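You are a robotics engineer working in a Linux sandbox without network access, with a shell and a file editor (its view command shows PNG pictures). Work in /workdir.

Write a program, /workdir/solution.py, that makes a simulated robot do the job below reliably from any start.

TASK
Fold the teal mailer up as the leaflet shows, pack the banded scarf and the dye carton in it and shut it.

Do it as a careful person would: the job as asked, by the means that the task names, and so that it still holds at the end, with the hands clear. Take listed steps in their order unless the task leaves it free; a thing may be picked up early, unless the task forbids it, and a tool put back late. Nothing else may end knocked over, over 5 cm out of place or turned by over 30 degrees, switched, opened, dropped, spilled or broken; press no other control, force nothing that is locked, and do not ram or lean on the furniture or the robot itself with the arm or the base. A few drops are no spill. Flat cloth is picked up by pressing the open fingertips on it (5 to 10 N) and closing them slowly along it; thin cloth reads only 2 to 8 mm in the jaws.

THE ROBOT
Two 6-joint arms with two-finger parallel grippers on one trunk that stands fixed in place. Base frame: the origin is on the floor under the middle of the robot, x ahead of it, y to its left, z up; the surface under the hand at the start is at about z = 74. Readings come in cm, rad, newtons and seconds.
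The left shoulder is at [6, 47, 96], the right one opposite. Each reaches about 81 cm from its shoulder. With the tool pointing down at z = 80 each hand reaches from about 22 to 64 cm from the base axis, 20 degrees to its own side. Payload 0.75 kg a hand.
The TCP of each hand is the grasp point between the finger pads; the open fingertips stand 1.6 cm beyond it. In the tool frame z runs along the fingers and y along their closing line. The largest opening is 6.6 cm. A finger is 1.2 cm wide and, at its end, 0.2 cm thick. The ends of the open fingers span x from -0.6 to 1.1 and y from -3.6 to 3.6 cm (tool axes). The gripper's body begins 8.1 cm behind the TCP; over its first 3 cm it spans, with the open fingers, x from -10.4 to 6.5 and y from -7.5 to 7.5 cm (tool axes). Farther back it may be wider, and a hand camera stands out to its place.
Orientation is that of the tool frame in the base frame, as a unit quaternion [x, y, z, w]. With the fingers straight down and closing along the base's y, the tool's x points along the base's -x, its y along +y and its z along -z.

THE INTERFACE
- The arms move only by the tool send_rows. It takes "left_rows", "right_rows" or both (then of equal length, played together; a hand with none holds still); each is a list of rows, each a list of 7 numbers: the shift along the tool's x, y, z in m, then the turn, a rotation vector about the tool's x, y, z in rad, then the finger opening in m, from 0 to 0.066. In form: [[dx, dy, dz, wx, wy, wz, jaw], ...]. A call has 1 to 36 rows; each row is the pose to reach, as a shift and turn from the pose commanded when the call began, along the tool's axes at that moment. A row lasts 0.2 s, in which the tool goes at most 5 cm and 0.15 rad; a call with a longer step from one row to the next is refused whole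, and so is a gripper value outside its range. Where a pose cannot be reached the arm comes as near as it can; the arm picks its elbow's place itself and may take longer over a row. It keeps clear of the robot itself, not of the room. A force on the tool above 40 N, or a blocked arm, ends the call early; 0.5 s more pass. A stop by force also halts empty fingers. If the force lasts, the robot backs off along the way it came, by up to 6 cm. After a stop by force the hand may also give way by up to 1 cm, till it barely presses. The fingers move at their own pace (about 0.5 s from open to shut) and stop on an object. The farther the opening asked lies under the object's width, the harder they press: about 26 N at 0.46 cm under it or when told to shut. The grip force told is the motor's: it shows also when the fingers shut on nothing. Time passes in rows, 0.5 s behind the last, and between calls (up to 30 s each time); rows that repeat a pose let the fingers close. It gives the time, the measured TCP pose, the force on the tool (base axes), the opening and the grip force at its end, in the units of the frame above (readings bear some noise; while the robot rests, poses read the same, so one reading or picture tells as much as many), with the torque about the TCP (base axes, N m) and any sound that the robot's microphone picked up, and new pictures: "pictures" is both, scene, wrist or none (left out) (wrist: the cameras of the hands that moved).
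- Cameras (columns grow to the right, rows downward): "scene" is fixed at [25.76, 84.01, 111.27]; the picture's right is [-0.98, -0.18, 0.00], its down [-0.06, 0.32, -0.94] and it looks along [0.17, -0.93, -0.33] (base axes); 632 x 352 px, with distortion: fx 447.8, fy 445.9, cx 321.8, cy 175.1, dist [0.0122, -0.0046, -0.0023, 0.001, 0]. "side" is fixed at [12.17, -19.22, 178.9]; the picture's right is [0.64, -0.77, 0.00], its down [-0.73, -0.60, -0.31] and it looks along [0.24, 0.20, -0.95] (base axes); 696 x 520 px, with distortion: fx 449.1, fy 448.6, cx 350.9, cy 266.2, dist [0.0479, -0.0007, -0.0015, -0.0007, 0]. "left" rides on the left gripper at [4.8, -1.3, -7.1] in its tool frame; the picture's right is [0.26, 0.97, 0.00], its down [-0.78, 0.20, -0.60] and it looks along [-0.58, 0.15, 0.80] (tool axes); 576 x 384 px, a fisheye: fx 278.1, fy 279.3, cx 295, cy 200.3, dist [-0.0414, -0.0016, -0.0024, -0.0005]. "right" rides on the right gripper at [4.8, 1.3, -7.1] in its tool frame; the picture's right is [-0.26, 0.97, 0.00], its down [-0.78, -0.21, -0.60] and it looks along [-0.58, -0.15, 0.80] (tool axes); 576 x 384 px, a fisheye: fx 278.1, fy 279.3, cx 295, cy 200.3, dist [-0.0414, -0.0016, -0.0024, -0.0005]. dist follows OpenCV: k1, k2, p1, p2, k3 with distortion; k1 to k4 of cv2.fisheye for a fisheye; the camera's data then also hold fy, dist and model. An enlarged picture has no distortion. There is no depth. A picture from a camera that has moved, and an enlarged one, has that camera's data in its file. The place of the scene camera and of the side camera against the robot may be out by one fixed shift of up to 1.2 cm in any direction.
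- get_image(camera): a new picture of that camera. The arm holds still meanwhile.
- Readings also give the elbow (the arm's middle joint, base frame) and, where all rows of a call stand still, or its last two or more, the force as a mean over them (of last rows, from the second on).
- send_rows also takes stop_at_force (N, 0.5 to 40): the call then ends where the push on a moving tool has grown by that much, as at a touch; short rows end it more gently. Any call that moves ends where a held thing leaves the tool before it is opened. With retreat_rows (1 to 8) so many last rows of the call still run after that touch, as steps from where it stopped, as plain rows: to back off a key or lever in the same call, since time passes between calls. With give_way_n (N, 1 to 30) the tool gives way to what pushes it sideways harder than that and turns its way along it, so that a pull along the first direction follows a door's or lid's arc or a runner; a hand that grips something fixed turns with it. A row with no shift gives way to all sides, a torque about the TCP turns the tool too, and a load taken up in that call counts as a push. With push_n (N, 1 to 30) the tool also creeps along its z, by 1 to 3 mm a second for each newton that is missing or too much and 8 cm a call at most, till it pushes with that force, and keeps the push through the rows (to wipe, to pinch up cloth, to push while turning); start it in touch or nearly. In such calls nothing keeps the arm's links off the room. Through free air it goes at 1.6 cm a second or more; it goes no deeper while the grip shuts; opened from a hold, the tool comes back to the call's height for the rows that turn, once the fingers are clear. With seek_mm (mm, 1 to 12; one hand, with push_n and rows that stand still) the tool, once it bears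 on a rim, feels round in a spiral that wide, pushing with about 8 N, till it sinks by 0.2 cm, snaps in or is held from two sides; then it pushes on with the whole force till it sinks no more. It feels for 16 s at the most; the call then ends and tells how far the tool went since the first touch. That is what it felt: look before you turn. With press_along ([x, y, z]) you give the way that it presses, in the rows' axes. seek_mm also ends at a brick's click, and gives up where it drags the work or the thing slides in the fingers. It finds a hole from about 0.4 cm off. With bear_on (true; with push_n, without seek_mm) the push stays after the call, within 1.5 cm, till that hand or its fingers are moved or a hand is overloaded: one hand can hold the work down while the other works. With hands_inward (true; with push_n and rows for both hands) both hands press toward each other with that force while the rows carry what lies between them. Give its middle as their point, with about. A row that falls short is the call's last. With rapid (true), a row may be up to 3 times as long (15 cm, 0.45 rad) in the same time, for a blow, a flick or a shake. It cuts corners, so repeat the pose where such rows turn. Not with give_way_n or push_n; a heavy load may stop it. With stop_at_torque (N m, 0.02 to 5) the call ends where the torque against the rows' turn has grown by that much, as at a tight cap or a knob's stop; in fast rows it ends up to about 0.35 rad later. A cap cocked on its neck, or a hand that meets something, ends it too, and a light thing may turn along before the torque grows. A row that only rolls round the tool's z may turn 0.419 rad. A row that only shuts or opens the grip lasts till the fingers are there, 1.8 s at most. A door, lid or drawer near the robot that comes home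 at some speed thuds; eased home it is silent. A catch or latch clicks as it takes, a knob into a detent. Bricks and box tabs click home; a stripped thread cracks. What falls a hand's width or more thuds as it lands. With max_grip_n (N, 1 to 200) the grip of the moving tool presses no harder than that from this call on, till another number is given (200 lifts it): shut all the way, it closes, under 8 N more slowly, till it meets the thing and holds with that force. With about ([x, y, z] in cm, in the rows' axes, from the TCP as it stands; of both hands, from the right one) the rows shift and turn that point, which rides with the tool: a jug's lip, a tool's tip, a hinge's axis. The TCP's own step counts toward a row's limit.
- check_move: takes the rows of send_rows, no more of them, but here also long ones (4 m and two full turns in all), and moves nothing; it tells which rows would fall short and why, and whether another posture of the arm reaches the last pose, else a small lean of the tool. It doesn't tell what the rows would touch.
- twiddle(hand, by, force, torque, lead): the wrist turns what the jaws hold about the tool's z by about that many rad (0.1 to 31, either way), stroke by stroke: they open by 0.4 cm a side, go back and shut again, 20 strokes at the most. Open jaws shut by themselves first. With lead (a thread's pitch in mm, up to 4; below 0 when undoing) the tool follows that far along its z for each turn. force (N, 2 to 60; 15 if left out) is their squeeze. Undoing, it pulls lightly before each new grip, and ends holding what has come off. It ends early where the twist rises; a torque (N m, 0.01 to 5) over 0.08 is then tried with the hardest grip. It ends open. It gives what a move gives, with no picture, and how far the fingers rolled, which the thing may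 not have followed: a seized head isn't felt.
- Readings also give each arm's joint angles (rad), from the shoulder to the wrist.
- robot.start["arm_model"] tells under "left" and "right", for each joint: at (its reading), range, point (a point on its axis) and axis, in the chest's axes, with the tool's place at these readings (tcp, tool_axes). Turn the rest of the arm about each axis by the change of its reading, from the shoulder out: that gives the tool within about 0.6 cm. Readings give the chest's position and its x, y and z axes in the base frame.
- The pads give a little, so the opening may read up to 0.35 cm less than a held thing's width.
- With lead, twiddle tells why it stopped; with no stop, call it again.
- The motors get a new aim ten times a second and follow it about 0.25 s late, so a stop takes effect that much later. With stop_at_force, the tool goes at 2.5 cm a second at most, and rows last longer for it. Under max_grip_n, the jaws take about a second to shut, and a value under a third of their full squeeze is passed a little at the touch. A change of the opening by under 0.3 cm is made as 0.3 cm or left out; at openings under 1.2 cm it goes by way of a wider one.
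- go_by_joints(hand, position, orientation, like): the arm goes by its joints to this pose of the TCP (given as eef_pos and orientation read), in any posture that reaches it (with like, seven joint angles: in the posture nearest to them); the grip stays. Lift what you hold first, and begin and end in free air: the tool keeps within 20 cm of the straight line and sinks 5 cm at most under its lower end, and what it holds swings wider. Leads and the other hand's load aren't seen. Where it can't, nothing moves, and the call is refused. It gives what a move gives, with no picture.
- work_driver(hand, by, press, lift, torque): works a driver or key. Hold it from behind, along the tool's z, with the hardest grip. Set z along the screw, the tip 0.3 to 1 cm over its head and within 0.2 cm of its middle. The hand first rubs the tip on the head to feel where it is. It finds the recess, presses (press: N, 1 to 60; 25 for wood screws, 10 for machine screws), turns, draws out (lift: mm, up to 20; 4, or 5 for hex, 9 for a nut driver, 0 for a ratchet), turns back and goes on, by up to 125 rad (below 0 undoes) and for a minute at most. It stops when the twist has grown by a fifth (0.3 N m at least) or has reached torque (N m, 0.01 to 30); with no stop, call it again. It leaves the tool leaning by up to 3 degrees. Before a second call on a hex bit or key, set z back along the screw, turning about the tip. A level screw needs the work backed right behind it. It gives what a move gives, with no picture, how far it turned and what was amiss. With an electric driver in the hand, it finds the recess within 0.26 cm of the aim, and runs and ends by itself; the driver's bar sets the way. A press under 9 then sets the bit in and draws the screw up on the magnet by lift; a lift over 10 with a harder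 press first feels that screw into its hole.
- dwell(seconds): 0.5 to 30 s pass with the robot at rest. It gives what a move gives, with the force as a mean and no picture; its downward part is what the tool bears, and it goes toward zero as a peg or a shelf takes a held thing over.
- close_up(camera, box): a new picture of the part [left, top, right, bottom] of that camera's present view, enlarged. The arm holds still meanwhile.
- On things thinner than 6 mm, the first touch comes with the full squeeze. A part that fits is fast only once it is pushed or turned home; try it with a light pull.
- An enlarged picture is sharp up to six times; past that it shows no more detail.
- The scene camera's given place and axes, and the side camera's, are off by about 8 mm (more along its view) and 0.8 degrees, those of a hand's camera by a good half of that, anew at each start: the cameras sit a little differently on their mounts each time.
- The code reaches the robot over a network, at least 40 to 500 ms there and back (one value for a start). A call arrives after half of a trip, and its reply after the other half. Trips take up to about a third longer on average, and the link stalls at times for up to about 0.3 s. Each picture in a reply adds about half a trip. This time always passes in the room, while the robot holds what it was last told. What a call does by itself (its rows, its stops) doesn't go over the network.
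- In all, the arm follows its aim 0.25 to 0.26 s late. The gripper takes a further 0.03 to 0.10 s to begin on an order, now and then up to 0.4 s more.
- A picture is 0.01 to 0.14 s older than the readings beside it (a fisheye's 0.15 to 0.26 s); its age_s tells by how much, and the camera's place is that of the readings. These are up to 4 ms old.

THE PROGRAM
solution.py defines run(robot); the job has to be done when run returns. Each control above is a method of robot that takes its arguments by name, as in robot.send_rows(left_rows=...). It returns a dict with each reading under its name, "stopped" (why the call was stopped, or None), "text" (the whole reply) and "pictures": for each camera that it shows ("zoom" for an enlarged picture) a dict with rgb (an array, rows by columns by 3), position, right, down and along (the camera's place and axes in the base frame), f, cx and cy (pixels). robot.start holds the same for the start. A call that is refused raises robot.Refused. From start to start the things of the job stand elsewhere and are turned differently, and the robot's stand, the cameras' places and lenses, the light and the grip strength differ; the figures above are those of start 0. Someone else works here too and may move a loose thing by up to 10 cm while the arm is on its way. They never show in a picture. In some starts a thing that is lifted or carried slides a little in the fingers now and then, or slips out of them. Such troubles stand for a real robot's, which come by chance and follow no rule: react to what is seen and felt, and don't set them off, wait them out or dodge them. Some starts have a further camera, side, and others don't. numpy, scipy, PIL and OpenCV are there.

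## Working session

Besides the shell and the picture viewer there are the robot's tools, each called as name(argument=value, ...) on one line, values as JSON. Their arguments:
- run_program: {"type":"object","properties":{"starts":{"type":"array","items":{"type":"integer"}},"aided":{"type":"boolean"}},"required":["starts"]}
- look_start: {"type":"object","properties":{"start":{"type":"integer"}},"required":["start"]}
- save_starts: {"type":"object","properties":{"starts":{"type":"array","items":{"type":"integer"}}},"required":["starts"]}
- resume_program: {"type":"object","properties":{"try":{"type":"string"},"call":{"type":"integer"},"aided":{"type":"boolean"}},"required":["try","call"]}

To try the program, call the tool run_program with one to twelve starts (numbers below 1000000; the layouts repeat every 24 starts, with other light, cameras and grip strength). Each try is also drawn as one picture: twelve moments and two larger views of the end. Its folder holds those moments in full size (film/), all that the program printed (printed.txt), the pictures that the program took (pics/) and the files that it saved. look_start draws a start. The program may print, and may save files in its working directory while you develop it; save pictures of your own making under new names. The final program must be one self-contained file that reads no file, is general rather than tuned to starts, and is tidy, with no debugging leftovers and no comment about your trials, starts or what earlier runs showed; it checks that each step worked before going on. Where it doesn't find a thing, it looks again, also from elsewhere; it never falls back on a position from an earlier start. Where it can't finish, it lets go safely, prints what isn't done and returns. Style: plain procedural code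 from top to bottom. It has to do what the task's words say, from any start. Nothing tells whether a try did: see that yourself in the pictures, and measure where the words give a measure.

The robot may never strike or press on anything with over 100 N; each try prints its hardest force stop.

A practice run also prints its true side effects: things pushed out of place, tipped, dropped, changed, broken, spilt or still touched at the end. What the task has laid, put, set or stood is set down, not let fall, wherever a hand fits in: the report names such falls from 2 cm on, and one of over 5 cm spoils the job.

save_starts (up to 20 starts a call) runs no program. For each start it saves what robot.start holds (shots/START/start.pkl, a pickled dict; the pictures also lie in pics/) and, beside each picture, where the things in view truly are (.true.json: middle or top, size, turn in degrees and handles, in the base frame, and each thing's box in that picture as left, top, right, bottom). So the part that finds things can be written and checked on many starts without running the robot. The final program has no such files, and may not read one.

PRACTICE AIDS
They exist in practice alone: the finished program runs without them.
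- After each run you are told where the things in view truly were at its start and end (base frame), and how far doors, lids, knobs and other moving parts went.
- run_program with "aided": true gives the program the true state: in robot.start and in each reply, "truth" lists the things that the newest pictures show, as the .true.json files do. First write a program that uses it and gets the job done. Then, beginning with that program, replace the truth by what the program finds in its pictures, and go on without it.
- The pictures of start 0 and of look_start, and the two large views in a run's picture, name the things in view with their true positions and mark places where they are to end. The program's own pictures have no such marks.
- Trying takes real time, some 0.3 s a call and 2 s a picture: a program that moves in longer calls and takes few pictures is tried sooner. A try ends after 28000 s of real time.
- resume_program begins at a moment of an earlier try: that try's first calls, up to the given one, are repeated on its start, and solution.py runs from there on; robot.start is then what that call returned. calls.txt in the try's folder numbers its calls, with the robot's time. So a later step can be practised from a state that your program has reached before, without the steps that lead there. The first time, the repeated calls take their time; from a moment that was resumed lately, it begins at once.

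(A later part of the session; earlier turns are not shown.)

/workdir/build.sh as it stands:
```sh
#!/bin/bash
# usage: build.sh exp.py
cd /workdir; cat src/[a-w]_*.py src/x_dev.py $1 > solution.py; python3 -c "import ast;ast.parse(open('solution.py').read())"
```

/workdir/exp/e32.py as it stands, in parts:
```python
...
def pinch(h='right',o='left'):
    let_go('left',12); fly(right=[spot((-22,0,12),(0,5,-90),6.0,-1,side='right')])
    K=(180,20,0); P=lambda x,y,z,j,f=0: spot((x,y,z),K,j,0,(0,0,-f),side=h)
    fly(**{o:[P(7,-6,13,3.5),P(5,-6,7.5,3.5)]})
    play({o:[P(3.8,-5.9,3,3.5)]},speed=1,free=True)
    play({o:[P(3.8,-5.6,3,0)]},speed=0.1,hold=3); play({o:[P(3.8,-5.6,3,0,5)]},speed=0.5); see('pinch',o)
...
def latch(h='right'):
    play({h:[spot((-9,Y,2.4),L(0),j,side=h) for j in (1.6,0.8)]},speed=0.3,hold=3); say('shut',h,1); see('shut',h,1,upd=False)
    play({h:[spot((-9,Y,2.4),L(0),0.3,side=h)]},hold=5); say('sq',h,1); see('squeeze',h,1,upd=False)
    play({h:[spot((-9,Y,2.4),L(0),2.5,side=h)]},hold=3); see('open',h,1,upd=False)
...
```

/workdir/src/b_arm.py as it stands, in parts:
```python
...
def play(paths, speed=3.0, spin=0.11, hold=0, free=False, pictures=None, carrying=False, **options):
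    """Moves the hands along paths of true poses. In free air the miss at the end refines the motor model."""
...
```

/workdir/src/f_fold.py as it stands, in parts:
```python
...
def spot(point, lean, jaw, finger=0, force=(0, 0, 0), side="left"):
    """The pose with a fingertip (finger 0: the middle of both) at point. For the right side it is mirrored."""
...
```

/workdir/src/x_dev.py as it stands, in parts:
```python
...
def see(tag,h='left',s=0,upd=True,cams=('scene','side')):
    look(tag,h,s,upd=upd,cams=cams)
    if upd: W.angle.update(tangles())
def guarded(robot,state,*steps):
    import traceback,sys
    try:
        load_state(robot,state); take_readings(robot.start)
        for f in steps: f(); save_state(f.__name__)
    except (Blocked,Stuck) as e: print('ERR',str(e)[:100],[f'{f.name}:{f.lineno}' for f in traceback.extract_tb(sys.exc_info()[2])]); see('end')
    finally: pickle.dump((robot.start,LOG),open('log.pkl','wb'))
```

```bash
cd /workdir && cat dry.py plan.py p4.py; cat exp/e22.py exp/e25.py exp/e26.py exp/e30.py
```

```text
"""dry run of solution.py: python3 dry.py STATE [x y yaw]; prints IK trouble and clearances of free moves"""
import sys, pickle, numpy as np, types, os, traceback
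from scipy.spatial.transform import Rotation
import chk
src=open('/workdir/solution.py').read(); S=types.ModuleType('S'); exec(compile(src,'solution.py','exec'),S.__dict__)
W=S.W
class Fake:
    class Refused(Exception): pass
    t=0
    def rep(s):
        r={'stopped':None,'clock':s.t,'pictures':{},'text':''}
        for h,a in W.arm.items():
            p,R=S.forward(a,a.q)[:2]; r.update({h+'_eef_pos':p.tolist(),h+'_orientation':Rotation.from_matrix(R).as_quat().tolist(),h+'_joint angles':np.insert(a.q,2,0).tolist(),h+'_force':[0,0,0],h+'_grip_width':a.jaw,h+'_finger_force':3})
        return r
    start=property(rep)
    def get_image(s,**k): return s.rep()
    def dwell(s,seconds): s.t+=seconds; return s.rep()
F=Fake()
def play(paths,speed=3.0,spin=0.11,hold=0,free=False,**k):
    where=' '.join(f'{f.name}:{f.lineno}' for f in traceback.extract_stack()[:-1] if f.filename=='solution.py' and f.name not in('run','fly'))
    plans={}
    for h,p in paths.items():
        try: plans[h]=S.motor_rows(W.arm[h],S.densify(W.arm[h],p,speed,spin))
        except S.Stuck: print(where,h,'UNREACHABLE'); raise
    n=max(map(len,plans.values())); F.t+=(n+hold)*0.2+0.8; worst={}
    for i in range(n):
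        for h,rows in plans.items():
            a=W.arm[h]; a.command,a.jaw,a.goal,a.force,q,a.way=rows[min(i,len(rows)-1)]; dq=np.degrees(abs(q-a.offset-a.q).max()); a.q=q-a.offset; qd=np.degrees(q)
            for key,v in (('dq',-dq if dq>22 else None),('q5',qd[4] if not 14<qd[4]<118 else None),('q6',-abs(qd[5]) if abs(qd[5])>166 else None),('q4',-abs(qd[3]) if abs(qd[3])>166 else None)):
                if v is not None: worst[h[0]+' '+key]=min(v,worst.get(h[0]+' '+key,999))
        if i%2 and i<n-1: continue
        for h in plans:
            a=W.arm[h]; o=W.arm['left' if h=='right' else 'right']
            for it in filter(None,chk.report(S,(*a.goal,a.jaw),W.angle,(*o.goal,o.jaw),lim=1.0,flim=0.2).split(', ')):
                key,v=it.split()
                if free or 'HAND' in key or 'bench' in key or 'table' in key: worst[h[0]+' '+key]=min(float(v),worst.get(h[0]+' '+key,99))
    if worst: print(where,'::',', '.join(f'{k} {v:.1f}' for k,v in worst.items()))
    W.reply=F.rep(); return W.reply
S.play=play; S.see=S.say=S.look=S.save_state=S.fw=lambda *a,**k:None
_load=S.load_state
def load(robot,path):
    _load(robot,path); S.DRY=True
    if len(sys.argv)>2:
        W.pose=np.array([float(sys.argv[1]),float(sys.argv[2]),np.radians(float(sys.argv[3]))])
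S.load_state=load
os.makedirs('/tmp/dry',exist_ok=True); os.chdir('/tmp/dry')
try: S.run(F)
except S.Stuck: traceback.print_exc(limit=-5)
print('time',round(F.t))
"""orientation planner: DP over (az,tilt,housing) for given tip keyframes"""
from chk import *
from scipy.spatial.transform import Rotation as Ro
S=load()
G=np.array([(a,t,h) for t in np.arange(0,91,7.5) for a in (range(-180,180,15) if t else [0]) for h in range(-180,180,15)])
RG=np.array([S.lean(*g) for g in G]); QG=Ro.from_matrix(RG).as_quat()
FC=loft([(1.6,-0.11,0.87,0,0.21),(-2.3,-1.5,1.66,0.38,1.87),(-3.6,-2.0,2.9,0.5,2.3),(-4.9,-2.5,2.9,0.6,2.4),(-5.4,-1.9,2.0,0.65,2.3),(-8.1,-1.9,2.0,0.9,2.2)],0.9)
def thin(P,d):
    _,i=np.unique(np.round(P/d),axis=0,return_index=True); return P[i]
FC=thin(FC,0.7); FC=np.vstack([FC,S.finger_corners(0,1)[:4]])
BC={k:thin(v,1.9) for k,v in BODY.items()}
BOTH=False
def ik(hand,p,R):
    s=S.SIDE[hand]; w=p-19.97*R[:,:,2]-[6,-47*s,96]; a=np.arctan2(w[:,1],w[:,0]); r=np.hypot(w[:,0],w[:,1]); d=np.hypot(r,w[:,2]); L1=30.585; L2=30
    al=np.arccos(np.clip((L1**2+d**2-L2**2)/(2*L1*d),-1,1)); be=np.arccos(np.clip((L1**2+L2**2-d**2)/(2*L1*L2),-1,1))
    up=np.arctan2(r,w[:,2])-al; q2=up-0.196; q23=up+np.pi-be; q3=q23-q2
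    M=Ro.from_euler('ZY',np.c_[a,q23]).as_matrix().transpose(0,2,1)@R
    q5=np.arccos(np.clip(M[:,2,2],-1,1)); q4=np.arctan2(M[:,1,2],M[:,0,2]); q6=np.arctan2(M[:,2,1],-M[:,2,0]); wr=lambda x:(x+np.pi)%(2*np.pi)-np.pi
    A=np.degrees(np.c_[s*a,q2,q3,s*q4,q5,s*q6]); B=np.degrees(np.c_[s*a,q2,q3,s*wr(q4+np.pi),-q5,s*wr(q6+np.pi)])
    return A,B,d
def ok(q,d): return (d<59.6)&(q[:,1]>-98)&(q[:,1]<67)&(q[:,2]<172)&(abs(q[:,3])<165)&(q[:,4]>-98)&(q[:,4]<118)&(abs(q[:,4])>12)&(abs(q[:,5])<165)
def pdist(P,angle,skip=()):
    fr=S.panel_frames(angle); best=np.full(P.shape[:-1],9.,'f4'); who=np.zeros(P.shape[:-1],'i1')
    for k,n in enumerate(S.PANELS):
        if n in skip: continue
        R,t=fr[n]; q=(P-t.astype('f4'))@R.astype('f4'); h=np.abs(q[...,2]-0.15)-0.15; m=h<3
        ij=np.clip(np.round((q[m][:,:2]+50)*10).astype(int),0,999); d=sdf(S,n)[ij[:,1],ij[:,0]]; hm=h[m]
        v=np.full(best.shape,9.,'f4'); v[m]=np.where((d<0)&(hm<0),np.maximum(d,hm),np.hypot(np.maximum(d,0),np.maximum(hm,0)))
        who[v<best]=k; best=np.minimum(best,v)
    who[P[...,2]<best]=len(S.PANELS); return np.minimum(best,P[...,2]),who
NAMES=[S.short(n) for n in S.PANELS]+['table','HAND','bench']
def body(R,p,jaw,point):
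    T=np.vstack([(FC+[0,jaw/2,0])*[1,s,1] for s in (1,-1)]+list(BC.values())); return (T-point)@R.T+p
def grip_point(k): return np.array(k.get('point',[0.38,k.get('s',0)*(k['jaw']/2+0.1),1.6]))
def evaluate(k,R,stages,bm=1.5):
    jaw=k['jaw']; pt=grip_point(k)
    T=np.vstack([(FC+[0,jaw/2,0])*[1,s,1] for s in (1,-1)]+list(BC.values())); nf=2*len(FC)
    part=['f+']*len(FC)+['f-']*len(FC)+sum([[n]*len(v) for n,v in BC.items()],[])
    mg=np.r_[np.clip(0.16*(np.linalg.norm(T[:nf]-pt,axis=1)-2.2),-0.25,0.7),np.full(len(T)-nf,bm)]
    if k.get('both'): mg[:nf]=np.clip(0.16*(1.6-T[:nf,2]-2.2),-0.3,0.7)
    P=(np.einsum('nij,pj->npi',R,T-pt)+k['p']).astype('f4'); d,who=pdist(P,k['angle'],k.get('skip',())); sl=d-mg
    near=mg<0.15; sl[:,near]=np.where(sl[:,near]<0,3*sl[:,near],9); sl[:,:nf]*=np.where(sl[:,:nf]>0,2.5,1)
    if k.get('other') is not None:
        d2=cKDTree(k['other']).query(P[:,::3].reshape(-1,3),distance_upper_bound=6)[0].reshape(len(R),-1)-3
        m=d2<sl[:,::3]; who[:,::3][m]=len(S.PANELS)+1; sl[:,::3]=np.minimum(sl[:,::3],d2)
    for st in stages:
        a=np.radians(st[2]); x=st[0]+np.cos(a)*P[...,0]-np.sin(a)*P[...,1]; b=np.hypot(np.maximum(x-18,0),np.maximum(P[...,2]-9,0))-1.5
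        who[b<sl]=len(S.PANELS)+2; sl=np.minimum(sl,b)
    i=sl.argmin(1); n=np.arange(len(R)); return sl[n,i],[f'{part[a]}/{NAMES[b]}' for a,b in zip(i,who[n,i])]
def plan(hand,keys,stages,smooth=1.0,cap=1.0,maxrot=50,brief=False):
    prev=None; back=[]; info=[]
    for k in keys:
        idx=np.arange(len(G))
        if 'cons' in k: idx=idx[k['cons'](RG,G)]
        qs=[[],[]]; good=np.ones((2,len(idx)),bool)
        for st in stages:
            pose=np.array([st[0],st[1],np.radians(st[2])]); Rw=S.mailer_axes(pose)@RG[idx]; p=S.in_world(k['p'],pose)-Rw@grip_point(k)
            A,B,d=ik(hand,p,Rw); good&=[ok(A,d),ok(B,d)&BOTH]; qs[0].append(A); qs[1].append(B)
        use=good.any(0); sl=np.full(len(idx),-9.); why=np.array(['']*len(idx),object)
        if not use.any(): print('no IK',k['p']); return
        sl[use],why[use]=evaluate(k,RG[idx[use]],stages)
        b,j=np.nonzero(good&(sl>min(-1.0,sl.max()-1)))
        q=np.array(qs)[b,:,j]; cost=(cap-np.minimum(sl[j],cap))**2+np.minimum(sl[j],0)**2*8+np.maximum(0,25-abs(q[:,:,4]).min(1))**2/400+(k['pref'](RG[idx[j]],G[idx[j]]) if 'pref' in k else 0)
        o=np.argsort(cost)[:2500]; j,q,cost=j[o],q[o],cost[o]
        if prev:
            ang=np.degrees(2*np.arccos(np.clip(abs(QG[idx[j]]@prev[0].T),0,1))); dq=np.max([abs(q[:,None,s,c]-prev[1][None,:,s,c]) for s in range(len(stages)) for c in (3,5)],0)
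            tot=prev[2][None]+smooth*(ang/40)**2+50*(ang>maxrot)+(np.maximum(dq-45,0)/15)**2+50*(np.sign(q[:,None,0,4])!=np.sign(prev[1][None,:,0,4]))
            back.append(tot.argmin(1)); cost=cost+tot.min(1)
        prev=(QG[idx[j]],q,cost); info.append((idx[j],sl[j],why[j],q))
    i=prev[2].argmin(); cost=prev[2][i]; out=[]
    for n in range(len(keys)-1,-1,-1):
        out.append([x[i] for x in info[n]]); i=back[n-1][i] if n else 0
    show=list(zip(keys,out[::-1]))
    for k,(g,sl,why,q) in [min(show,key=lambda o:o[1][1])] if brief else show: print(f"  {k.get('tag',''):6s} p {np.round(k['p'],1)} lean{tuple(G[g].tolist())} slack {sl:.1f} {why} q456",*[x[3:].round().astype(int) for x in q])
    return [RG[o[0]] for o in out[::-1]]
def check(hand,keys,Rs,stages):
    for k,R in zip(keys,Rs):
        sl,why=evaluate(k,R[None],stages); o=''
        for st in stages:
            pose=np.array([st[0],st[1],np.radians(st[2])]); Rw=S.mailer_axes(pose)@R[None]; A,B,d=ik(hand,S.in_world(k['p'],pose)-Rw@grip_point(k),Rw); o+=f' | {A[0,3:].round().astype(int)} d{d[0]:.0f}'
        print(f"  {k.get('tag',''):6s} p {np.round(k['p'],1)} slack {sl[0]:.1f} {why[0]}{o}")
def hand_pts(p,R,jaw,s=0): return body(R,np.array(p),jaw,np.array([0.38,s*(jaw/2+0.1),1.6]))
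def onp(name,x,y,angle,z=0.0): return S.on_panel(name,np.array([x,y,z]),angle)
def outer_side(name,angle,deg=12):
    n=S.panel_frames(angle)[name][0][:,2]
    return lambda R,G:R[:,:,2]@n>np.sin(np.radians(deg))
def params(R):
    z=R[:,2]; t=np.degrees(np.arccos(-z[2])); az=np.degrees(np.arctan2(z[1],z[0])); M=S.lean(az,t,0).T@R
    return round(az),round(t),round(np.degrees(np.arctan2(-M[1,0],M[0,0])))
def H(hand,tag,ps,keys,ST,jaw=0,cap=2.0,z=0.3):
  print(tag)
  for p in ps:
    for lo,hi in ((45,135),(-45,45),(-135,-45),(135,181)):
      plan(hand,[dict(p=np.array([*p,z]),jaw=jaw,both=True,angle=a,cons=lambda R,G:(G[:,1]<50)&(G[:,2]>=lo)&(G[:,2]<hi),other=o) for a,o in keys],ST,smooth=100,cap=cap,brief=True)
from plan import *
ST=[(36,6,-90),(36,14,-90)]
hold=hand_pts([18,0,0.3],S.lean(-150,27,30),6.6)
def key(n,x,y,A,jaw,s,**k): return dict(p=onp(n,x,y,A,-0.1),jaw=jaw,s=s,angle=A,other=hold,tag=str(A.get(n)),**k)
print('back2 open'); plan('left',[key('back',-7.3,5.65+5.4,{'back':a,'front':40},6.6,1) for a in (45,70,90,110,130,150,168)],ST)
print('back2 closed'); plan('left',[key('back',-7.3,5.65+5.4,{'back':a,'front':40},0,0) for a in (45,70,90,110,130,150,168)],ST)
for X in (-3,-7):
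  print('front2 closed',X); plan('left',[key('front',X,-5.65-5.0,{'back':95,'front':a},0,0) for a in (35,60,90,120,145,168)],ST)
print('front2 open'); plan('left',[key('front',-7.3,-5.65-5.0,{'back':95,'front':a},6.6,1) for a in (35,60,90,120,145,168)],ST)
def back1():
    fly(left=[spot((-16,4,12),(0,9,90),6.0,1)])
    h='left'; n='left back ear'
    hold('right',(6.5,4.5),(165,30,90),0,12)
    L=(0,5,90)
    lift_edge(h,n,8.3,5.17,L,1)
    play({h:[on_flap(n,a,8.3,5.17,L,6.0,1,bear=b,gap=0) for a,b in ((20,6),(35,4))]},speed=0.5)
    play({h:[on_flap(n,35,8.3,5.5,L,6.0,1,gap=0),on_flap(n,30,8.3,6.5,L,6.0,1,gap=0)]},speed=1); W.angle[n]=12; see('ear')
    L=(-15,57,75)
    play({'right':[lifted('right',0),lifted('right',1)]},speed=1)
    fly(left=[spot((-17,8.3,4),(0,20,90),OPEN,1),spot((-16,9,1.7),L,OPEN,1)])
    hold('right',(6.5,0),(120,37.5,150),0,12)
    play({h:[spot((-15.2,9.5,0.6),L,OPEN,1)]},free=True,speed=0.6)
    play({h:[spot((-15.2,9.5,0.12),L,OPEN,1,(0,0,-1.5)),spot((-12,10,0.12),L,OPEN,1,(0,0,-1.5)),spot((-9.6,10.4,0.2),L,OPEN,1)]},speed=0.7); see('under',s=1,upd=False)
    P=[(10,-8,5.0,(-12,56,68)),(25,-7.3,5.4,(-8,62,60)),(45,-7,5.6,(-11,79,35)),(70,-7,5.6,(-13,79,14)),(85,-7,5.6,(-14,76,7)),(100,-7,5.6,(-14,73,0))]
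    play({h:[on_flap('back',a,x,r,l,OPEN,1) for a,x,r,l in P]},speed=1.2,hold=5); see('up',s=1,upd=False)
    play({h:[on_flap('back',a,-7,5.6,l,OPEN,1) for a,l in ((70,(-13,79,14)),(42,(-11,79,35)))]+[on_flap('back',40,-18,5.8,(-11,79,35),OPEN,1)]},speed=1.5); W.angle['back']=50; see('back1')
    fly(left=[spot((-20,0,12),(0,45,35),OPEN,1)])
def front1():
    h='left'; n='left front ear'
    let_go('right',3)
    fly(left=[spot((-16,-6,12),(0,5,90),6.0,1)])
    hold('right',(6.5,-4.5),(180,24,140),0,10,above=3)
    L=(0,5,90)
    lift_edge(h,n,-8.0,5.17,L,1)
    play({h:[on_flap(n,a,-8.0,5.17,L,6.0,1,bear=b,gap=0) for a,b in ((22,5),(38,4))]},speed=0.5)
    play({h:[on_flap(n,38,-8.0,5.5,L,6.0,1,gap=0),on_flap(n,30,-8.0,6.5,L,6.0,1,gap=0)]},speed=1); W.angle[n]=12; see('ear')
    L=(-12,57,80)
    let_go('right',3)
    fly(left=[spot((-17,-8.3,4),(0,20,90),OPEN,1),spot((-16,-9,1.7),L,OPEN,1)])
    hold('right',(6.5,0),(180,30,150),0,10,above=3)
    play({h:[spot((-15.2,-9.3,0.5),L,OPEN,1)]},free=True,speed=0.6)
    play({h:[spot((-13.5,-9.5,0.42),L,OPEN,1),spot((-9.6,-10.1,0.45),L,OPEN,1)]},speed=0.7); see('under',s=1,upd=False)
    P=[(11,-8.3,4.7,(-12,59,85)),(25,-7.6,4.9,(-12,65,88)),(45,-7.3,5.1,(-8,70,92)),(65,-7.3,5.2,(-2,70,95)),(88,-7.3,5.2,(5,65,95))]
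    play({h:[on_flap('front',a,x,r,l,OPEN,1) for a,x,r,l in P]},speed=1.2,hold=3); see('up',s=1,upd=False)
    play({h:[on_flap('front',65,-7.3,5.2,P[3][3],OPEN,1),on_flap('front',37,-7.6,5.0,P[1][3],OPEN,1),on_flap('front',35,-17,5.0,P[1][3],OPEN,1)]},speed=1.5); W.angle['front']=40; see('front1')
    fly(left=[spot((-18,-6,12),(-12,50,80),OPEN,1),spot((-14,-8,13),(0,12,60),OPEN,1)])
    let_go('right')
def at_edge(a,X,tilt,depth,push=0,bear=0,gap=0.1):
    p,R,j,f=on_flap('front',a,X,6.2,(90,tilt,0),6.0,-1,push,bear,gap)
    return p+depth*R[:,2],R,j,f
def front2():
    h='left'; X=-2.6
    hold('right',(18,0),(-150,27,30),OPEN,10); see('held','right')
    a0=W.angle['front']
    p=at_edge(a0,X,9,1.3); p=(p[0]-mailer_axes()[:,1]*0.9,*p[1:])
    fly(left=[shifted(p,5*UP),p])
    play({h:[at_edge(a,X,t,1.3,1) for a,t in ((a0,9),(55,15),(70,20))]},speed=0.8); see('f',s=-1,upd=False)
    P=[(85,5.0,2,0),(105,5.0,2,1),(125,5.1,3,2),(140,5.2,3,1),(150,5.2,3,1)]
    for part in (P[:2],P[2:]):
        play({h:[on_flap('front',a,X,r,(90,20,0),6.0,-1,n,b) for a,r,n,b in part]},speed=0.8,hold=2); see('f',s=-1,upd=False)
    W.robot.dwell(seconds=3); see('f',s=-1,upd=False); L=(90,20,0)
    play({h:[on_flap('front',a,X,5.3,L,6.0,-1) for a in (145,130,110,90,75)]+[spot((X,-8,9),L,6.0,-1)]},speed=1.5); W.angle['front']=87; see('front2')
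    fly(left=[spot((-18,-5,12),(0,45,35),OPEN,1)])
def back2():
    h='left'; a0=W.angle['back']; L=(-10,68,48)
    fly(left=[on_flap('back',a0-8,-19,5.8,L,OPEN,1)])
    play({h:[on_flap('back',a0-8,-7.3,5.6,L,OPEN,1)]},speed=2)
    P=[(70,(-25,76,5),1,0),(90,(-40,70,-28),1,1),(110,(-60,60,-58),2,2),(130,(-63,60,-60),2,2),(150,(-68,58,-62),3,1)]
    for part in (P[:3],P[3:]):
        play({h:[on_flap('back',a,-7.3,5.4,l,OPEN,1,n,b) for a,l,n,b in part]},speed=1,hold=2); see('b',s=1,upd=False)
    W.robot.dwell(seconds=4)
    play({h:[on_flap('back',a,-7.3,5.5,l,OPEN,1) for a,l,n,b in P[::-1]]+[on_flap('back',70,-19,5.6,P[0][1],OPEN,1)]},speed=1.5); W.angle['back']=87; see('back2')
def run(robot): guarded(robot,'/workdir/runs/037_start7/front1.state',front2,back2)
def curl(a1,a2,a3): return {'left outer':a1,'left top':a2,'left inner':a3}
def roll_side(h,o):
    n='left inner'; Y=-0.5; S=SIDE[h]
    def L(t): return np.degrees(np.arctan2(6,t)),np.hypot(6,t),-90
    hold(o,(4.7,-1.5),(165,13,0),0,9,side=h,above=12)
    lift_edge(h,n,0,6.0,(0,5,-90),-1,side=h)
    def at_end(a,depth,lean,bear=0,out=0,jaw=6.0,s=-1):
        p,R,j,f=on_flap(n,curl(*a),0,6.0+out,lean,jaw,s,bear=bear,gap=0,side=h)
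        return p+depth*R[:,2],R,j,f
    play({h:[at_end((0,a,b),0,(0,t,-90),f) for a,b,t,f in ((12,14,8,5),(13,32,14,4),(13,55,18,4))]},speed=0.5)
    K=(0,20,-90)
    play({h:[at_end((0,13,52),0,K,0,0.5),at_end((0,10,40),0,K,0,1.6),spot((-23.3,0,3),K,6.0,-1,side=h)]},speed=1)
    play({h:[spot((-23.3,0,3),K,0,-1,side=h)]},hold=2)
    play({h:[spot((-22.8,0,0.7),K,0,1,side=h)]},speed=0.7,free=True); see('rest',h,-S,upd=False)
    play({h:[spot((-21.9,0,0.7),K,0,1,side=h),at_end((2,10,33),1.8,K,1,jaw=0,s=1),at_end((18,12,52),1.7,K,1,jaw=0,s=1)]},speed=0.6)
    play({h:[on_flap(n,curl(*a),Y,4.3,L(18),j,1,1,side=h) for a,j in (((40,12,68),3),((62,13,80),6.4),((80,14,86),6.4))]},speed=0.8); see('a3',h,-S,upd=False)
    def astride(a,r1,r2,gap=0.1):
        A=on_panel('left outer',np.array([-9.33-r1,Y,-gap]),curl(*a)); B=on_panel(n,np.array([-16.3-r2,Y,-0.1]),curl(*a)); d=B-A
        return spot(B,L(np.degrees(np.arctan2(d[2],d[0]))),min(np.linalg.norm(d)-0.2,OPEN),1,side=h)
    play({h:[astride((89,20,95),4.0,4.3),astride((89,40,95),3.0,4.3)]},speed=0.5); see('225',h,-S,upd=False)
    play({o:[lifted(o,0),lifted(o,1)]},speed=1); play({o:[spot(p,(165,15,0),0,side=h) for p in ((5.5,-1.5,4),(7,-1.5,8),(16,-1.5,12))]},free=True)
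    play({h:[astride((89,60,95),2.3,4.3)]},speed=0.5); see('245',h,-S,upd=False)
    play({h:[spot((-9,Y,1.9),L(0),j,side=h) for j in (1.4,1.0)]},speed=0.3,hold=3); see('shut',h,1,upd=False)
    play({h:[spot((-9,Y,1.9),L(0),0.6,side=h)]},hold=5); see('squeeze',h,1,upd=False)
    play({h:[spot((-9,Y,1.9),L(0),3,side=h)]},hold=3); see('open',h,1,upd=False)
    play({h:[lifted(h,10)]},free=True); see('done',h,1)
def rside():
    let_go('left',12); fly(right=[spot((-22,0,12),(0,5,-90),6.0,-1,side='right')]); roll_side('right','left')
EAR={'back':[(-25,4.6,(5,49,90)),(15,4.5,(5,50,90)),(45,4.5,(5,50,90)),(80,4.5,(8,51,95)),(120,4.4,(12,52,100)),(145,4.3,(14,53,103)),(163,4.3,(14,54,105))],
     'front':[(-25,4.6,(0,45,110)),(15,4.5,(0,45,110)),(45,4.5,(0,45,110)),(80,4.5,(0,45,110)),(120,4.4,(0,46,118)),(145,4.3,(-10,50,120)),(163,4.3,(-14,52,120))]}
def fold_ear(h,wall):
    n=f'left {wall} ear'; P=EAR[wall]; Y=7.6 if wall=='back' else -7.6
    def at_(a,r,L,push=0,w=84): return on_flap(n,{n:a,wall:w},Y,r,L,0,push=push,gap=0.2,side=h)
    out=at_(-14,7.5,P[0][2])
    fly(**{h:[spot((-18,Y*0.6,8),P[0][2],0,side=h),shifted(out,1.5*UP),out]})
    play({h:[at_(*P[0])]},speed=1,free=True)
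    play({h:[at_(*p,1) for p in P[1:4]]+[at_(*p,1,88) for p in P[4:]]},speed=1,hold=10); see('e',h,upd=False)
    play({h:[at_(*p,0,90) for p in P[5:2:-1]]+[spot((-13,Y*0.2,5),P[2][2],0,side=h),spot((-16,0,9),P[2][2],0,side=h)]},speed=1.5); W.angle[n.replace('left',h)]=90; see('e',h)
def lears(): fold_ear('left','back'); fold_ear('left','front')
def rears():
    let_go('right',12)
    hold('left',(18,0),(-150,27,30),OPEN,9,side='right')
    fold_ear('right','back'); fold_ear('right','front')
def run(robot): guarded(robot,'/workdir/runs/038_start7/back2.state',lears,rears,rside)
def curl(a1,a2,a3): return {'left outer':a1,'left top':a2,'left inner':a3}
def roll_side(h,o):
    n='left inner'; Y=-0.5; S=SIDE[h]
    def L(t): return np.degrees(np.arctan2(6,t)),np.hypot(6,t),-90
    hold(o,(4.6,-1.0),(165,11,0),0,9,side=h,above=12)
    lift_edge(h,n,0,6.0,(0,5,-90),-1,side=h)
    def at_end(a,depth,lean,bear=0,out=0,jaw=6.0,s=-1):
        p,R,j,f=on_flap(n,curl(*a),0,6.0+out,lean,jaw,s,bear=bear,gap=0,side=h)
        return p+depth*R[:,2],R,j,f
    play({h:[at_end((0,a,b),0,(0,t,-90),f) for a,b,t,f in ((12,14,8,5),(13,32,14,4),(13,55,18,4))]},speed=0.5)
    K=(0,20,-90)
    play({h:[at_end((0,13,52),0,K,0,0.5),at_end((0,10,40),0,K,0,1.6),spot((-23.3,0,3),K,6.0,-1,side=h)]},speed=1)
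    play({h:[spot((-23.3,0,3),K,0,-1,side=h)]},hold=2)
    play({h:[spot((-22.8,0,0.7),K,0,1,side=h)]},speed=0.7,free=True); see('rest',h,-S,upd=False)
    play({h:[spot((-21.9,0,0.7),K,0,1,side=h),at_end((2,10,33),1.8,K,1,jaw=0,s=1),at_end((18,12,52),1.7,K,1,jaw=0,s=1)]},speed=0.6)
    play({h:[on_flap(n,curl(*a),Y,4.3,L(18),j,1,1,side=h) for a,j in (((40,12,68),3),((62,13,80),6.4),((80,14,86),6.4))]},speed=0.8); see('a3',h,-S,upd=False)
    def astride(a,r1,r2,gap=0.1):
        A=on_panel('left outer',np.array([-9.33-r1,Y,-gap]),curl(*a)); B=on_panel(n,np.array([-16.3-r2,Y,-0.1]),curl(*a)); d=B-A
        return spot(B,L(np.degrees(np.arctan2(d[2],d[0]))),min(np.linalg.norm(d)-0.2,OPEN),1,side=h)
    play({h:[astride((89,20,95),4.0,4.3),astride((89,40,95),3.0,4.3)]},speed=0.5); see('225',h,-S,upd=False)
    play({o:[lifted(o,0),lifted(o,1)]},speed=1); play({o:[spot(p,(165,15,0),0,side=h) for p in ((4.8,-1.5,4),(6,-1.5,8),(16,-1.5,12))]},free=True)
    play({h:[astride((89,60,95),2.3,4.3)]},speed=0.5); see('245',h,-S,upd=False)
    play({h:[spot((-9,Y,1.9),L(0),j,side=h) for j in (1.4,1.0)]},speed=0.3,hold=3); see('shut',h,1,upd=False)
    play({h:[spot((-9,Y,1.9),L(0),0.6,side=h)]},hold=5); see('squeeze',h,1,upd=False)
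    play({h:[spot((-9,Y,1.9),L(0),3,side=h)]},hold=3); see('open',h,1,upd=False)
    play({h:[lifted(h,10)]},free=True); see('done',h,1)
def rside():
    let_go('left',12); fly(right=[spot((-22,0,12),(0,5,-90),6.0,-1,side='right')]); roll_side('right','left')
EAR={'back':[(-25,4.6,(5,49,90)),(15,4.5,(5,50,90)),(45,4.5,(5,50,90)),(80,4.5,(8,51,95)),(120,4.4,(12,52,100)),(145,4.3,(14,53,103)),(163,4.3,(14,54,105))],
     'front':[(-25,4.6,(0,45,110)),(15,4.5,(0,45,110)),(45,4.5,(0,45,110)),(80,4.5,(0,45,110)),(120,4.4,(0,46,118)),(145,4.3,(-10,50,120)),(163,4.3,(-14,52,120))]}
def fold_ear(h,wall):
    n=f'left {wall} ear'; P=EAR[wall]; Y=7.6 if wall=='back' else -7.6
    def at_(a,r,L,push=0,w=84): return on_flap(n,{n:a,wall:w},Y,r,L,0,push=push,gap=0.2,side=h)
    out=at_(-14,7.5,P[0][2])
    fly(**{h:[spot((-18,Y*0.6,8),P[0][2],0,side=h),shifted(out,1.5*UP),out]})
    play({h:[at_(*P[0])]},speed=1,free=True)
    play({h:[at_(*p,1) for p in P[1:4]]+[at_(*p,1,88) for p in P[4:]]},speed=1,hold=10); see('e',h,upd=False)
    play({h:[at_(*p,0,90) for p in P[5:2:-1]]+[spot((-13,Y*0.2,5),P[2][2],0,side=h),spot((-16,0,9),P[2][2],0,side=h)]},speed=1.5); W.angle[n.replace('left',h)]=90; see('e',h)
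def lears(): fold_ear('left','back'); fold_ear('left','front')
def rears():
    let_go('right',12)
    hold('left',(18,0),(-150,27,30),OPEN,9,side='right')
    fold_ear('right','back'); fold_ear('right','front')
def erect(h='right'):
    a0=W.angle['back']; L=(-15,70,30)
    fly(**{h:[spot((-20,6,8),(0,50,60),OPEN,1,side=h),on_flap('back',a0-10,-19,5.0,L,OPEN,1,side=h)]})
    play({h:[on_flap('back',a0-10,-7.3,5.0,L,OPEN,1,side=h)]},speed=2,free=True)
    play({h:[on_flap('back',a,-7.3,5.0,l,OPEN,1,side=h) for a,l in ((75,(-20,72,15)),(91,(-25,72,0)))]},speed=0.7,hold=3); see('b',h,-SIDE[h],upd=False)
    play({h:[on_flap('back',72,x,5.0,(-20,72,15),OPEN,1,side=h) for x in (-7.3,-19)]},speed=1.5); W.angle['back']=85
    L=(18,45,110)
    fly(**{h:[spot((-20,0,8),(0,45,90),0,side=h),spot((-13,-9.5,6),L,0,side=h),spot((-6.5,-9,4),L,0,side=h)]})
    play({h:[on_flap('front',91,-6.5,4.0,L,0,gap=0.5,side=h)]},speed=0.7,hold=3); see('f',h,upd=False)
    play({h:[spot((-6.5,-8,4),L,0,side=h),spot((-14,-8,8),L,0,side=h)]},speed=1.5); see('erect',h)
def run(robot): guarded(robot,'/workdir/runs/045_start7/rears.state',erect,rside)
def back2(h='left'):
    hold('right',(18,0),(-150,27,30),OPEN,10)
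    a0=W.angle['back']; L=(-10,68,48)
    fly(left=[spot((-20,0,12),(0,45,35),OPEN,1),on_flap('back',a0-8,-19,5.8,L,OPEN,1)])
    play({h:[on_flap('back',a0-8,-7.3,5.6,L,OPEN,1)]},speed=2)
    P=[(70,(-22,76,5),1,0),(90,(-35,69,-28),1,1),(110,(-50,60,-50),2,2),(130,(-60,54,-58),2,2),(150,(-65,52,-60),3,1),(167,(-70,50,-60),3,1)]
    play({h:[on_flap('back',a,-7.3,5.4,l,OPEN,1,n,b) for a,l,n,b in P]},speed=1,hold=10); see('b',s=1,upd=False)
    play({h:[on_flap('back',a,-7.3,5.5,l,OPEN,1) for a,l,n,b in P[::-1]]+[on_flap('back',70,-19,5.6,P[0][1],OPEN,1)]},speed=1.5); W.angle['back']=95; see('back2')
    fly(left=[spot((-21,0,12),(0,30,0),0),spot((-18,-9,12),(135,15,-100),0)])
def front2(h='left'):
    X=-3; a0=W.angle['front']; L=(155,15,-95)
    def at_edge(a,out=0,push=0):
        p,R,j,f=on_flap('front',a,X,6.2,L,0,push=push,gap=0)
        return p+1.3*R[:,2]-(0.65+out)*mailer_axes()[:,1],R,j,f
    fly(left=[shifted(at_edge(a0,0.6),6*UP),at_edge(a0,0.6)])
    play({h:[at_edge(a,0,1) for a in (a0,55,70)]},speed=0.8); see('f',upd=False)
    P=[(90,(130,16,-100),5.0,0.5,2,0),(120,(120,17,-105),5.0,0.5,2,1),(145,(120,21,-105),5.1,0.3,3,1),(167,(120,23,-105),5.1,0.1,3,1)]
    play({h:[on_flap('front',a,X,r,l,0,0,n,b,g) for a,l,r,g,n,b in P]},speed=0.8,hold=10); see('f',upd=False)
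    play({h:[on_flap('front',a,X,5.3,l,0,gap=0.6) for a,l,*_ in P[::-1]]+[spot((X,-8,9),L,0)]},speed=1.5); W.angle['front']=95; see('front2')
    fly(left=[spot((-18,-7,12),(135,15,-100),0),spot((-20,0,12),(0,30,60),0)])
EAR={'back':[(-25,4.6,(5,49,90)),(15,4.5,(5,50,90)),(45,4.5,(5,50,90)),(80,4.5,(8,51,95)),(120,4.4,(12,52,100)),(145,4.3,(14,53,103)),(160,4.3,(14,54,105))],
     'front':[(-25,4.6,(0,45,110)),(15,4.5,(0,45,110)),(45,4.5,(0,45,110)),(80,4.5,(0,45,110)),(120,4.4,(0,46,118)),(145,4.3,(-10,50,120)),(157,4.3,(-14,52,120))]}
def fold_ear(h,wall):
    n=f'left {wall} ear'; P=EAR[wall]; Y=7.6 if wall=='back' else -7.6
    def at_(a,r,L,push=0,w=90): return on_flap(n,{n:a,wall:w},Y,r,L,0,push=push,gap=0.2,side=h)
    out=at_(-14,7.5,P[0][2])
    fly(**{h:[spot((-18,Y*0.6,8),P[0][2],0,side=h),shifted(out,1.5*UP),out]})
    play({h:[at_(*P[0])]},speed=1,free=True)
    play({h:[at_(*p,1) for p in P[1:]]},speed=1,hold=10); see('e',h,upd=False)
    play({h:[at_(*p,0,90) for p in P[5:2:-1]]+[spot((-13,Y*0.2,5),P[2][2],0,side=h),spot((-16,0,9),P[2][2],0,side=h)]},speed=1.5); W.angle[n.replace('left',h)]=90; see('e',h)
def lears(): fold_ear('left','back'); fold_ear('left','front')
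def rears():
    let_go('right',12)
    hold('left',(18,0),(-150,27,30),OPEN,9,side='right')
    fold_ear('right','back'); fold_ear('right','front')
def run(robot): guarded(robot,'/workdir/runs/037_start7/front1.state',back2,front2,lears,rears)
```

View /workdir/start0/pics/000_side.png

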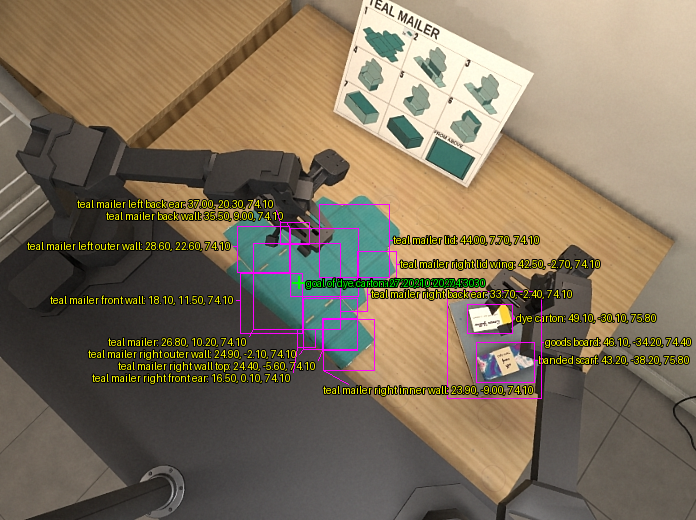

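```bash
cd /workdir && sed -i 's/K=(180,20,0); P=/K=(180,30,0); P=/; s/\[P(7,-6,13,3.5),P(5,-6,7.5,3.5)\]/[P(9,-6,13,3.5),P(6,-6,7.5,3.5)]/' exp/e32.py && ./build.sh exp/e32.py && python3 dry.py
```

```text
bite 3
guarded:644 raise_:665 :: r q6 -167.0
guarded:644 raise_:666 :: r q6 -169.5
guarded:644 raise_:667 :: r q6 -168.9
time 63
```

resume_program(try="046_start7", call=154, aided=true)

```text
start 7: the program ran to its end; ended at 344 s after 49 calls; force stops 0; side effects: order box front is still touched; order box right inner is still touched; picture: runs/053_start7/film.png
truly, at the start (base frame, cm): teal mailer middle [35.8, 9.8, 74.1], turned -86.0 degrees; banded scarf middle [40.0, -25.9, 75.8], turned 88.0 degrees; teal mailer inside top [36.2, 9.9, 74.3], turned -86.0 degrees; dye carton middle [49.9, -26.9, 75.8], turned 79.0 degrees; teal mailer left outer wall middle [34.9, 22.3, 74.1], turned to -0.0 degrees (shut 90.0, open 0.0); teal mailer left back ear middle [43.6, 21.9, 74.1], turned to 0.0 degrees (shut 90.0, open 0.0); teal mailer back wall middle [44.6, 10.5, 74.1], turned to -0.0 degrees (shut 90.0, open 0.0); teal mailer left wall top middle [34.6, 25.8, 74.1], turned to 0.0 degrees (shut 90.0, open 0.0); teal mailer left front ear middle [26.3, 20.6, 74.1], turned to -0.0 degrees (shut 90.0, open 0.0); teal mailer front wall middle [27.1, 9.2, 74.1], turned to 0.0 degrees (shut 90.0, open 0.0); teal mailer left inner wall middle [34.4, 29.2, 74.1], turned to 0.0 degrees (shut 90.0, open 0.0); teal mailer left lid wing middle [52.5, 21.6, 74.1], turned to 0.0 degrees (shut 90.0, open 0.0); teal mailer lid middle [53.2, 11.1, 74.1], turned to -0.0 degrees (shut 90.0, open 0.0); goods board middle [45.0, -26.4,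 74.4], turned 84.0 degrees; teal mailer right back ear middle [45.3, -1.0, 74.1], turned to 0.0 degrees (shut 90.0, open 0.0); teal mailer right outer wall middle [36.7, -2.6, 74.1], turned to -0.0 degrees (shut 90.0, open 0.0)
truly, at the end (base frame, cm): teal mailer middle [36.3, 9.8, 74.2], turned -85.0 degrees; banded scarf middle [40.0, -25.9, 75.8], turned 88.0 degrees; teal mailer inside top [36.7, 9.9, 74.3], turned -85.0 degrees; dye carton middle [49.9, -26.9, 75.8], turned 79.0 degrees; teal mailer right outer wall middle [37.1, 0.5, 77.3], turned to 89.3 degrees (shut 90.0, open 0.0); teal mailer right inner wall middle [37.0, 1.7, 77.7], turned to 105.9 degrees (shut 90.0, open 0.0); teal mailer right wall top middle [37.0, 0.8, 80.6], turned to 62.3 degrees (shut 90.0, open 0.0); teal mailer left front ear middle [32.5, 18.4, 77.1], turned to 91.9 degrees (shut 90.0, open 0.0); teal mailer front wall middle [30.7, 9.4, 77.3], turned to 90.9 degrees (shut 90.0, open 0.0); teal mailer right back ear middle [40.6, 1.1, 77.5], turned to 89.4 degrees (shut 90.0, open 0.0); teal mailer left back ear middle [39.1, 19.1, 77.5], turned to 89.6 degrees (shut 90.0, open 0.0); teal mailer left outer wall middle [35.3, 22.3, 74.2], turned to 0.3 degrees (shut 90.0, open 0.0); teal mailer back wall middle [42.3, 10.3, 77.3], turned to 82.3 degrees (shut 90.0, open 0.0); teal mailer right lid wing middle [44.3, -0.1, 85.9], turned to -0.0 degrees (shut 90.0, open 0.0); teal mailer left wall top middle [35.0, 25.8, 74.2], turned to -0.9 degrees (shut 90.0, open 0.0); teal mailer lid middle [43.5, 10.4, 85.9], turned to 0.4 degrees (shut 90.0, open 0.0)
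truly, parts that move: teal mailer left outer wall turns from 90 (shut) to 0 (open) degrees: -0 at the start, -0 to 0.3 on the way, 0.3 at the end; teal mailer left back ear turns from 90 (shut) to 0 (open) degrees: 0 at the start, 0 to 89.6 on the way, 89.6 at the end; teal mailer back wall turns from 90 (shut) to 0 (open) degrees: -0 at the start, -0 to 82.4 on the way, 82.3 at the end; teal mailer left wall top turns from 90 (shut) to 0 (open) degrees: 0 at the start, -1 to 0 on the way, -0.9 at the end; teal mailer left front ear turns from 90 (shut) to 0 (open) degrees: -0 at the start, -0 to 92.7 on the way, 91.9 at the end; teal mailer front wall turns from 90 (shut) to 0 (open) degrees: 0 at the start, 0 to 91.2 on the way, 90.9 at the end; teal mailer left inner wall turns from 90 (shut) to 0 (open) degrees: 0 at the start, 0 to 1.1 on the way, 0.9 at the end; teal mailer left lid wing turns from 90 (shut) to 0 (open) degrees: 0 at the start, -0.7 to 0 on the way, -0.7 at the end
  TEXT taken
[289] pinch gf 33.4 l:tip [-3.6 -5.6  2.9] F [-3. -2. 14.] g 0.19 back=80 front=91 lbe=90 lfe=92 rbe=91 rfe=96 | M [-0.  -0.1] yaw -0  
STATE pinch clock 289.4
bite 5.4
[307] rest gf 26.0 r:tip [22.8 -0.7  0.7] F [ 7. -7.  5.] g 0.0 back=80 front=91 lbe=90 lfe=92 rbe=91 rfe=96 ri=18 | M [0. 0.] yaw -0  
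[313] 45 gf 26.1 r:tip [14.9 -0.8  9.4] F [11. -9.  2.] g 0.0 back=80 front=91 lbe=90 lfe=92 rbe=91 rfe=96 ri=44 ro=36 rt=12 | M [0.  0.1] yaw 1  
[315] 82 gf 0.0 r:tip [ 8.4 -0.8 11.1] F [ 13. -10.   2.] g 5.52 back=80 front=91 lbe=90 lfe=92 rbe=91 rfe=96 ri=40 ro=75 rt=10 | M [0.  0.1] yaw 1  
[320] rest gf 0.0 r:tip [18.7 -0.6  5. ] F [-1.  3.  4.] g 5.55 back=80 front=91 lbe=90 lfe=92 rbe=91 rfe=96 ri=22 ro=36 | M [0.  0.1] yaw 1  
STATE raise_ clock 319.5
[324] 90 gf 0.0 r:tip [ 9.  -1.   8.3] F [11. -9.  1.] g 5.52 back=80 front=91 lbe=90 lfe=92 rbe=91 rfe=96 ri=26 ro=90 rt=4 | M [0.  0.1] yaw 1  
[327] 180 gf 0.0 r:tip [ 6.4 -0.8  7.1] F [12. -9.  4.] g 5.52 back=80 front=91 lbe=90 lfe=92 rbe=92 rfe=100 ri=42 ro=91 rt=50 | M [0.  0.1] yaw 1  
[329] 210 gf 0.1 r:tip [ 5.8 -0.8  5.6] F [ 13. -10.   4.] g 3.78 back=80 front=91 lbe=90 lfe=92 rbe=96 rfe=96 ri=45 ro=90 rt=72 | M [0.  0.1] yaw 1  
[332] 245 gf 0.0 r:tip [ 6.8 -0.7  3.2] F [13. -9.  4.] g 2.67 back=81 front=91 lbe=90 lfe=92 rbe=90 rfe=93 ri=89 ro=89 rt=68 | M [0.  0.1] yaw 1  
STATE roll clock 331.6
[334] shut r:tip [ 9.5 -0.7  2.8] F [ 16. -10.   7.] g 0.87 back=81 front=91 lbe=90 lfe=92 rbe=90 rfe=90 ri=111 ro=90 rt=69 | M [0.  0.1] yaw 1  
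[334] shut gf 10.9 r:tip [ 9.5 -0.7  2.8] F [ 16. -10.   7.] g 0.87 back=82 front=91 lbe=90 lfe=92 rbe=90 rfe=90 ri=111 ro=90 rt=69 | M [0.  0.1] yaw 1  
[342] sq r:tip [ 9.4 -0.7  2.9] F [10. -5.  9.] g 0.87 back=82 front=91 lbe=90 lfe=92 rbe=90 rfe=90 ri=112 ro=90 rt=68 | M [0.  0.1] yaw 1  
[342] squeeze gf 10.5 r:tip [ 9.4 -0.7  2.9] F [10. -5.  9.] g 0.87 back=82 front=91 lbe=90 lfe=92 rbe=90 rfe=90 ri=112 ro=90 rt=68 | M [0.  0.1] yaw 1  
[344] open gf 0.6 r:tip [10.2 -0.9  2.5] F [ 7. -5.  3.] g 2.48 back=82 front=91 lbe=90 lfe=92 rbe=89 rfe=90 ri=106 ro=89 rt=62 | M [0.  0.1] yaw 1  
STATE latch clock 343.7
```

```bash
cd /workdir && tail -12 runs/053_start7/calls.txt | cut -c1-220; cat > exp/e33.py <<'EOF'
def L(t): return np.degrees(np.arctan2(6,t)),np.hypot(6,t),-90
Y=-0.8
def slide(h='right'):
    play({h:[spot((-9,Y,4.6),L(0),2.5,side=h)]},speed=0.5); see('up',h,1,upd=False)
    play({h:[spot((-9,Y,4.6),L(0),0,side=h)]},hold=8,max_grip_n=4); see('grip',h,1,upd=False)
    for z in (3.6,2.6,1.6):
        play({h:[spot((-9,Y,z),L(0),0,force=(0,0,-5),side=h)]},speed=0.3); see('down',h,1,upd=False)
    play({h:[spot((-9,Y,2.4),L(0),2.5,side=h)]},hold=3); see('open',h,1,upd=False)
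def run(robot): guarded(robot,'/workdir/runs/053_start7/latch.state',slide)
EOF
./build.sh exp/e33.py
```

```text
192 331.6 s send_rows
193 331.8 s get_image
194 332.0 s get_image
195 334.2 s send_rows
196 334.4 s get_image
197 334.7 s get_image
198 341.5 s send_rows
199 341.7 s get_image
200 341.9 s get_image
201 343.7 s send_rows
202 343.9 s get_image
203 344.2 s get_image
```

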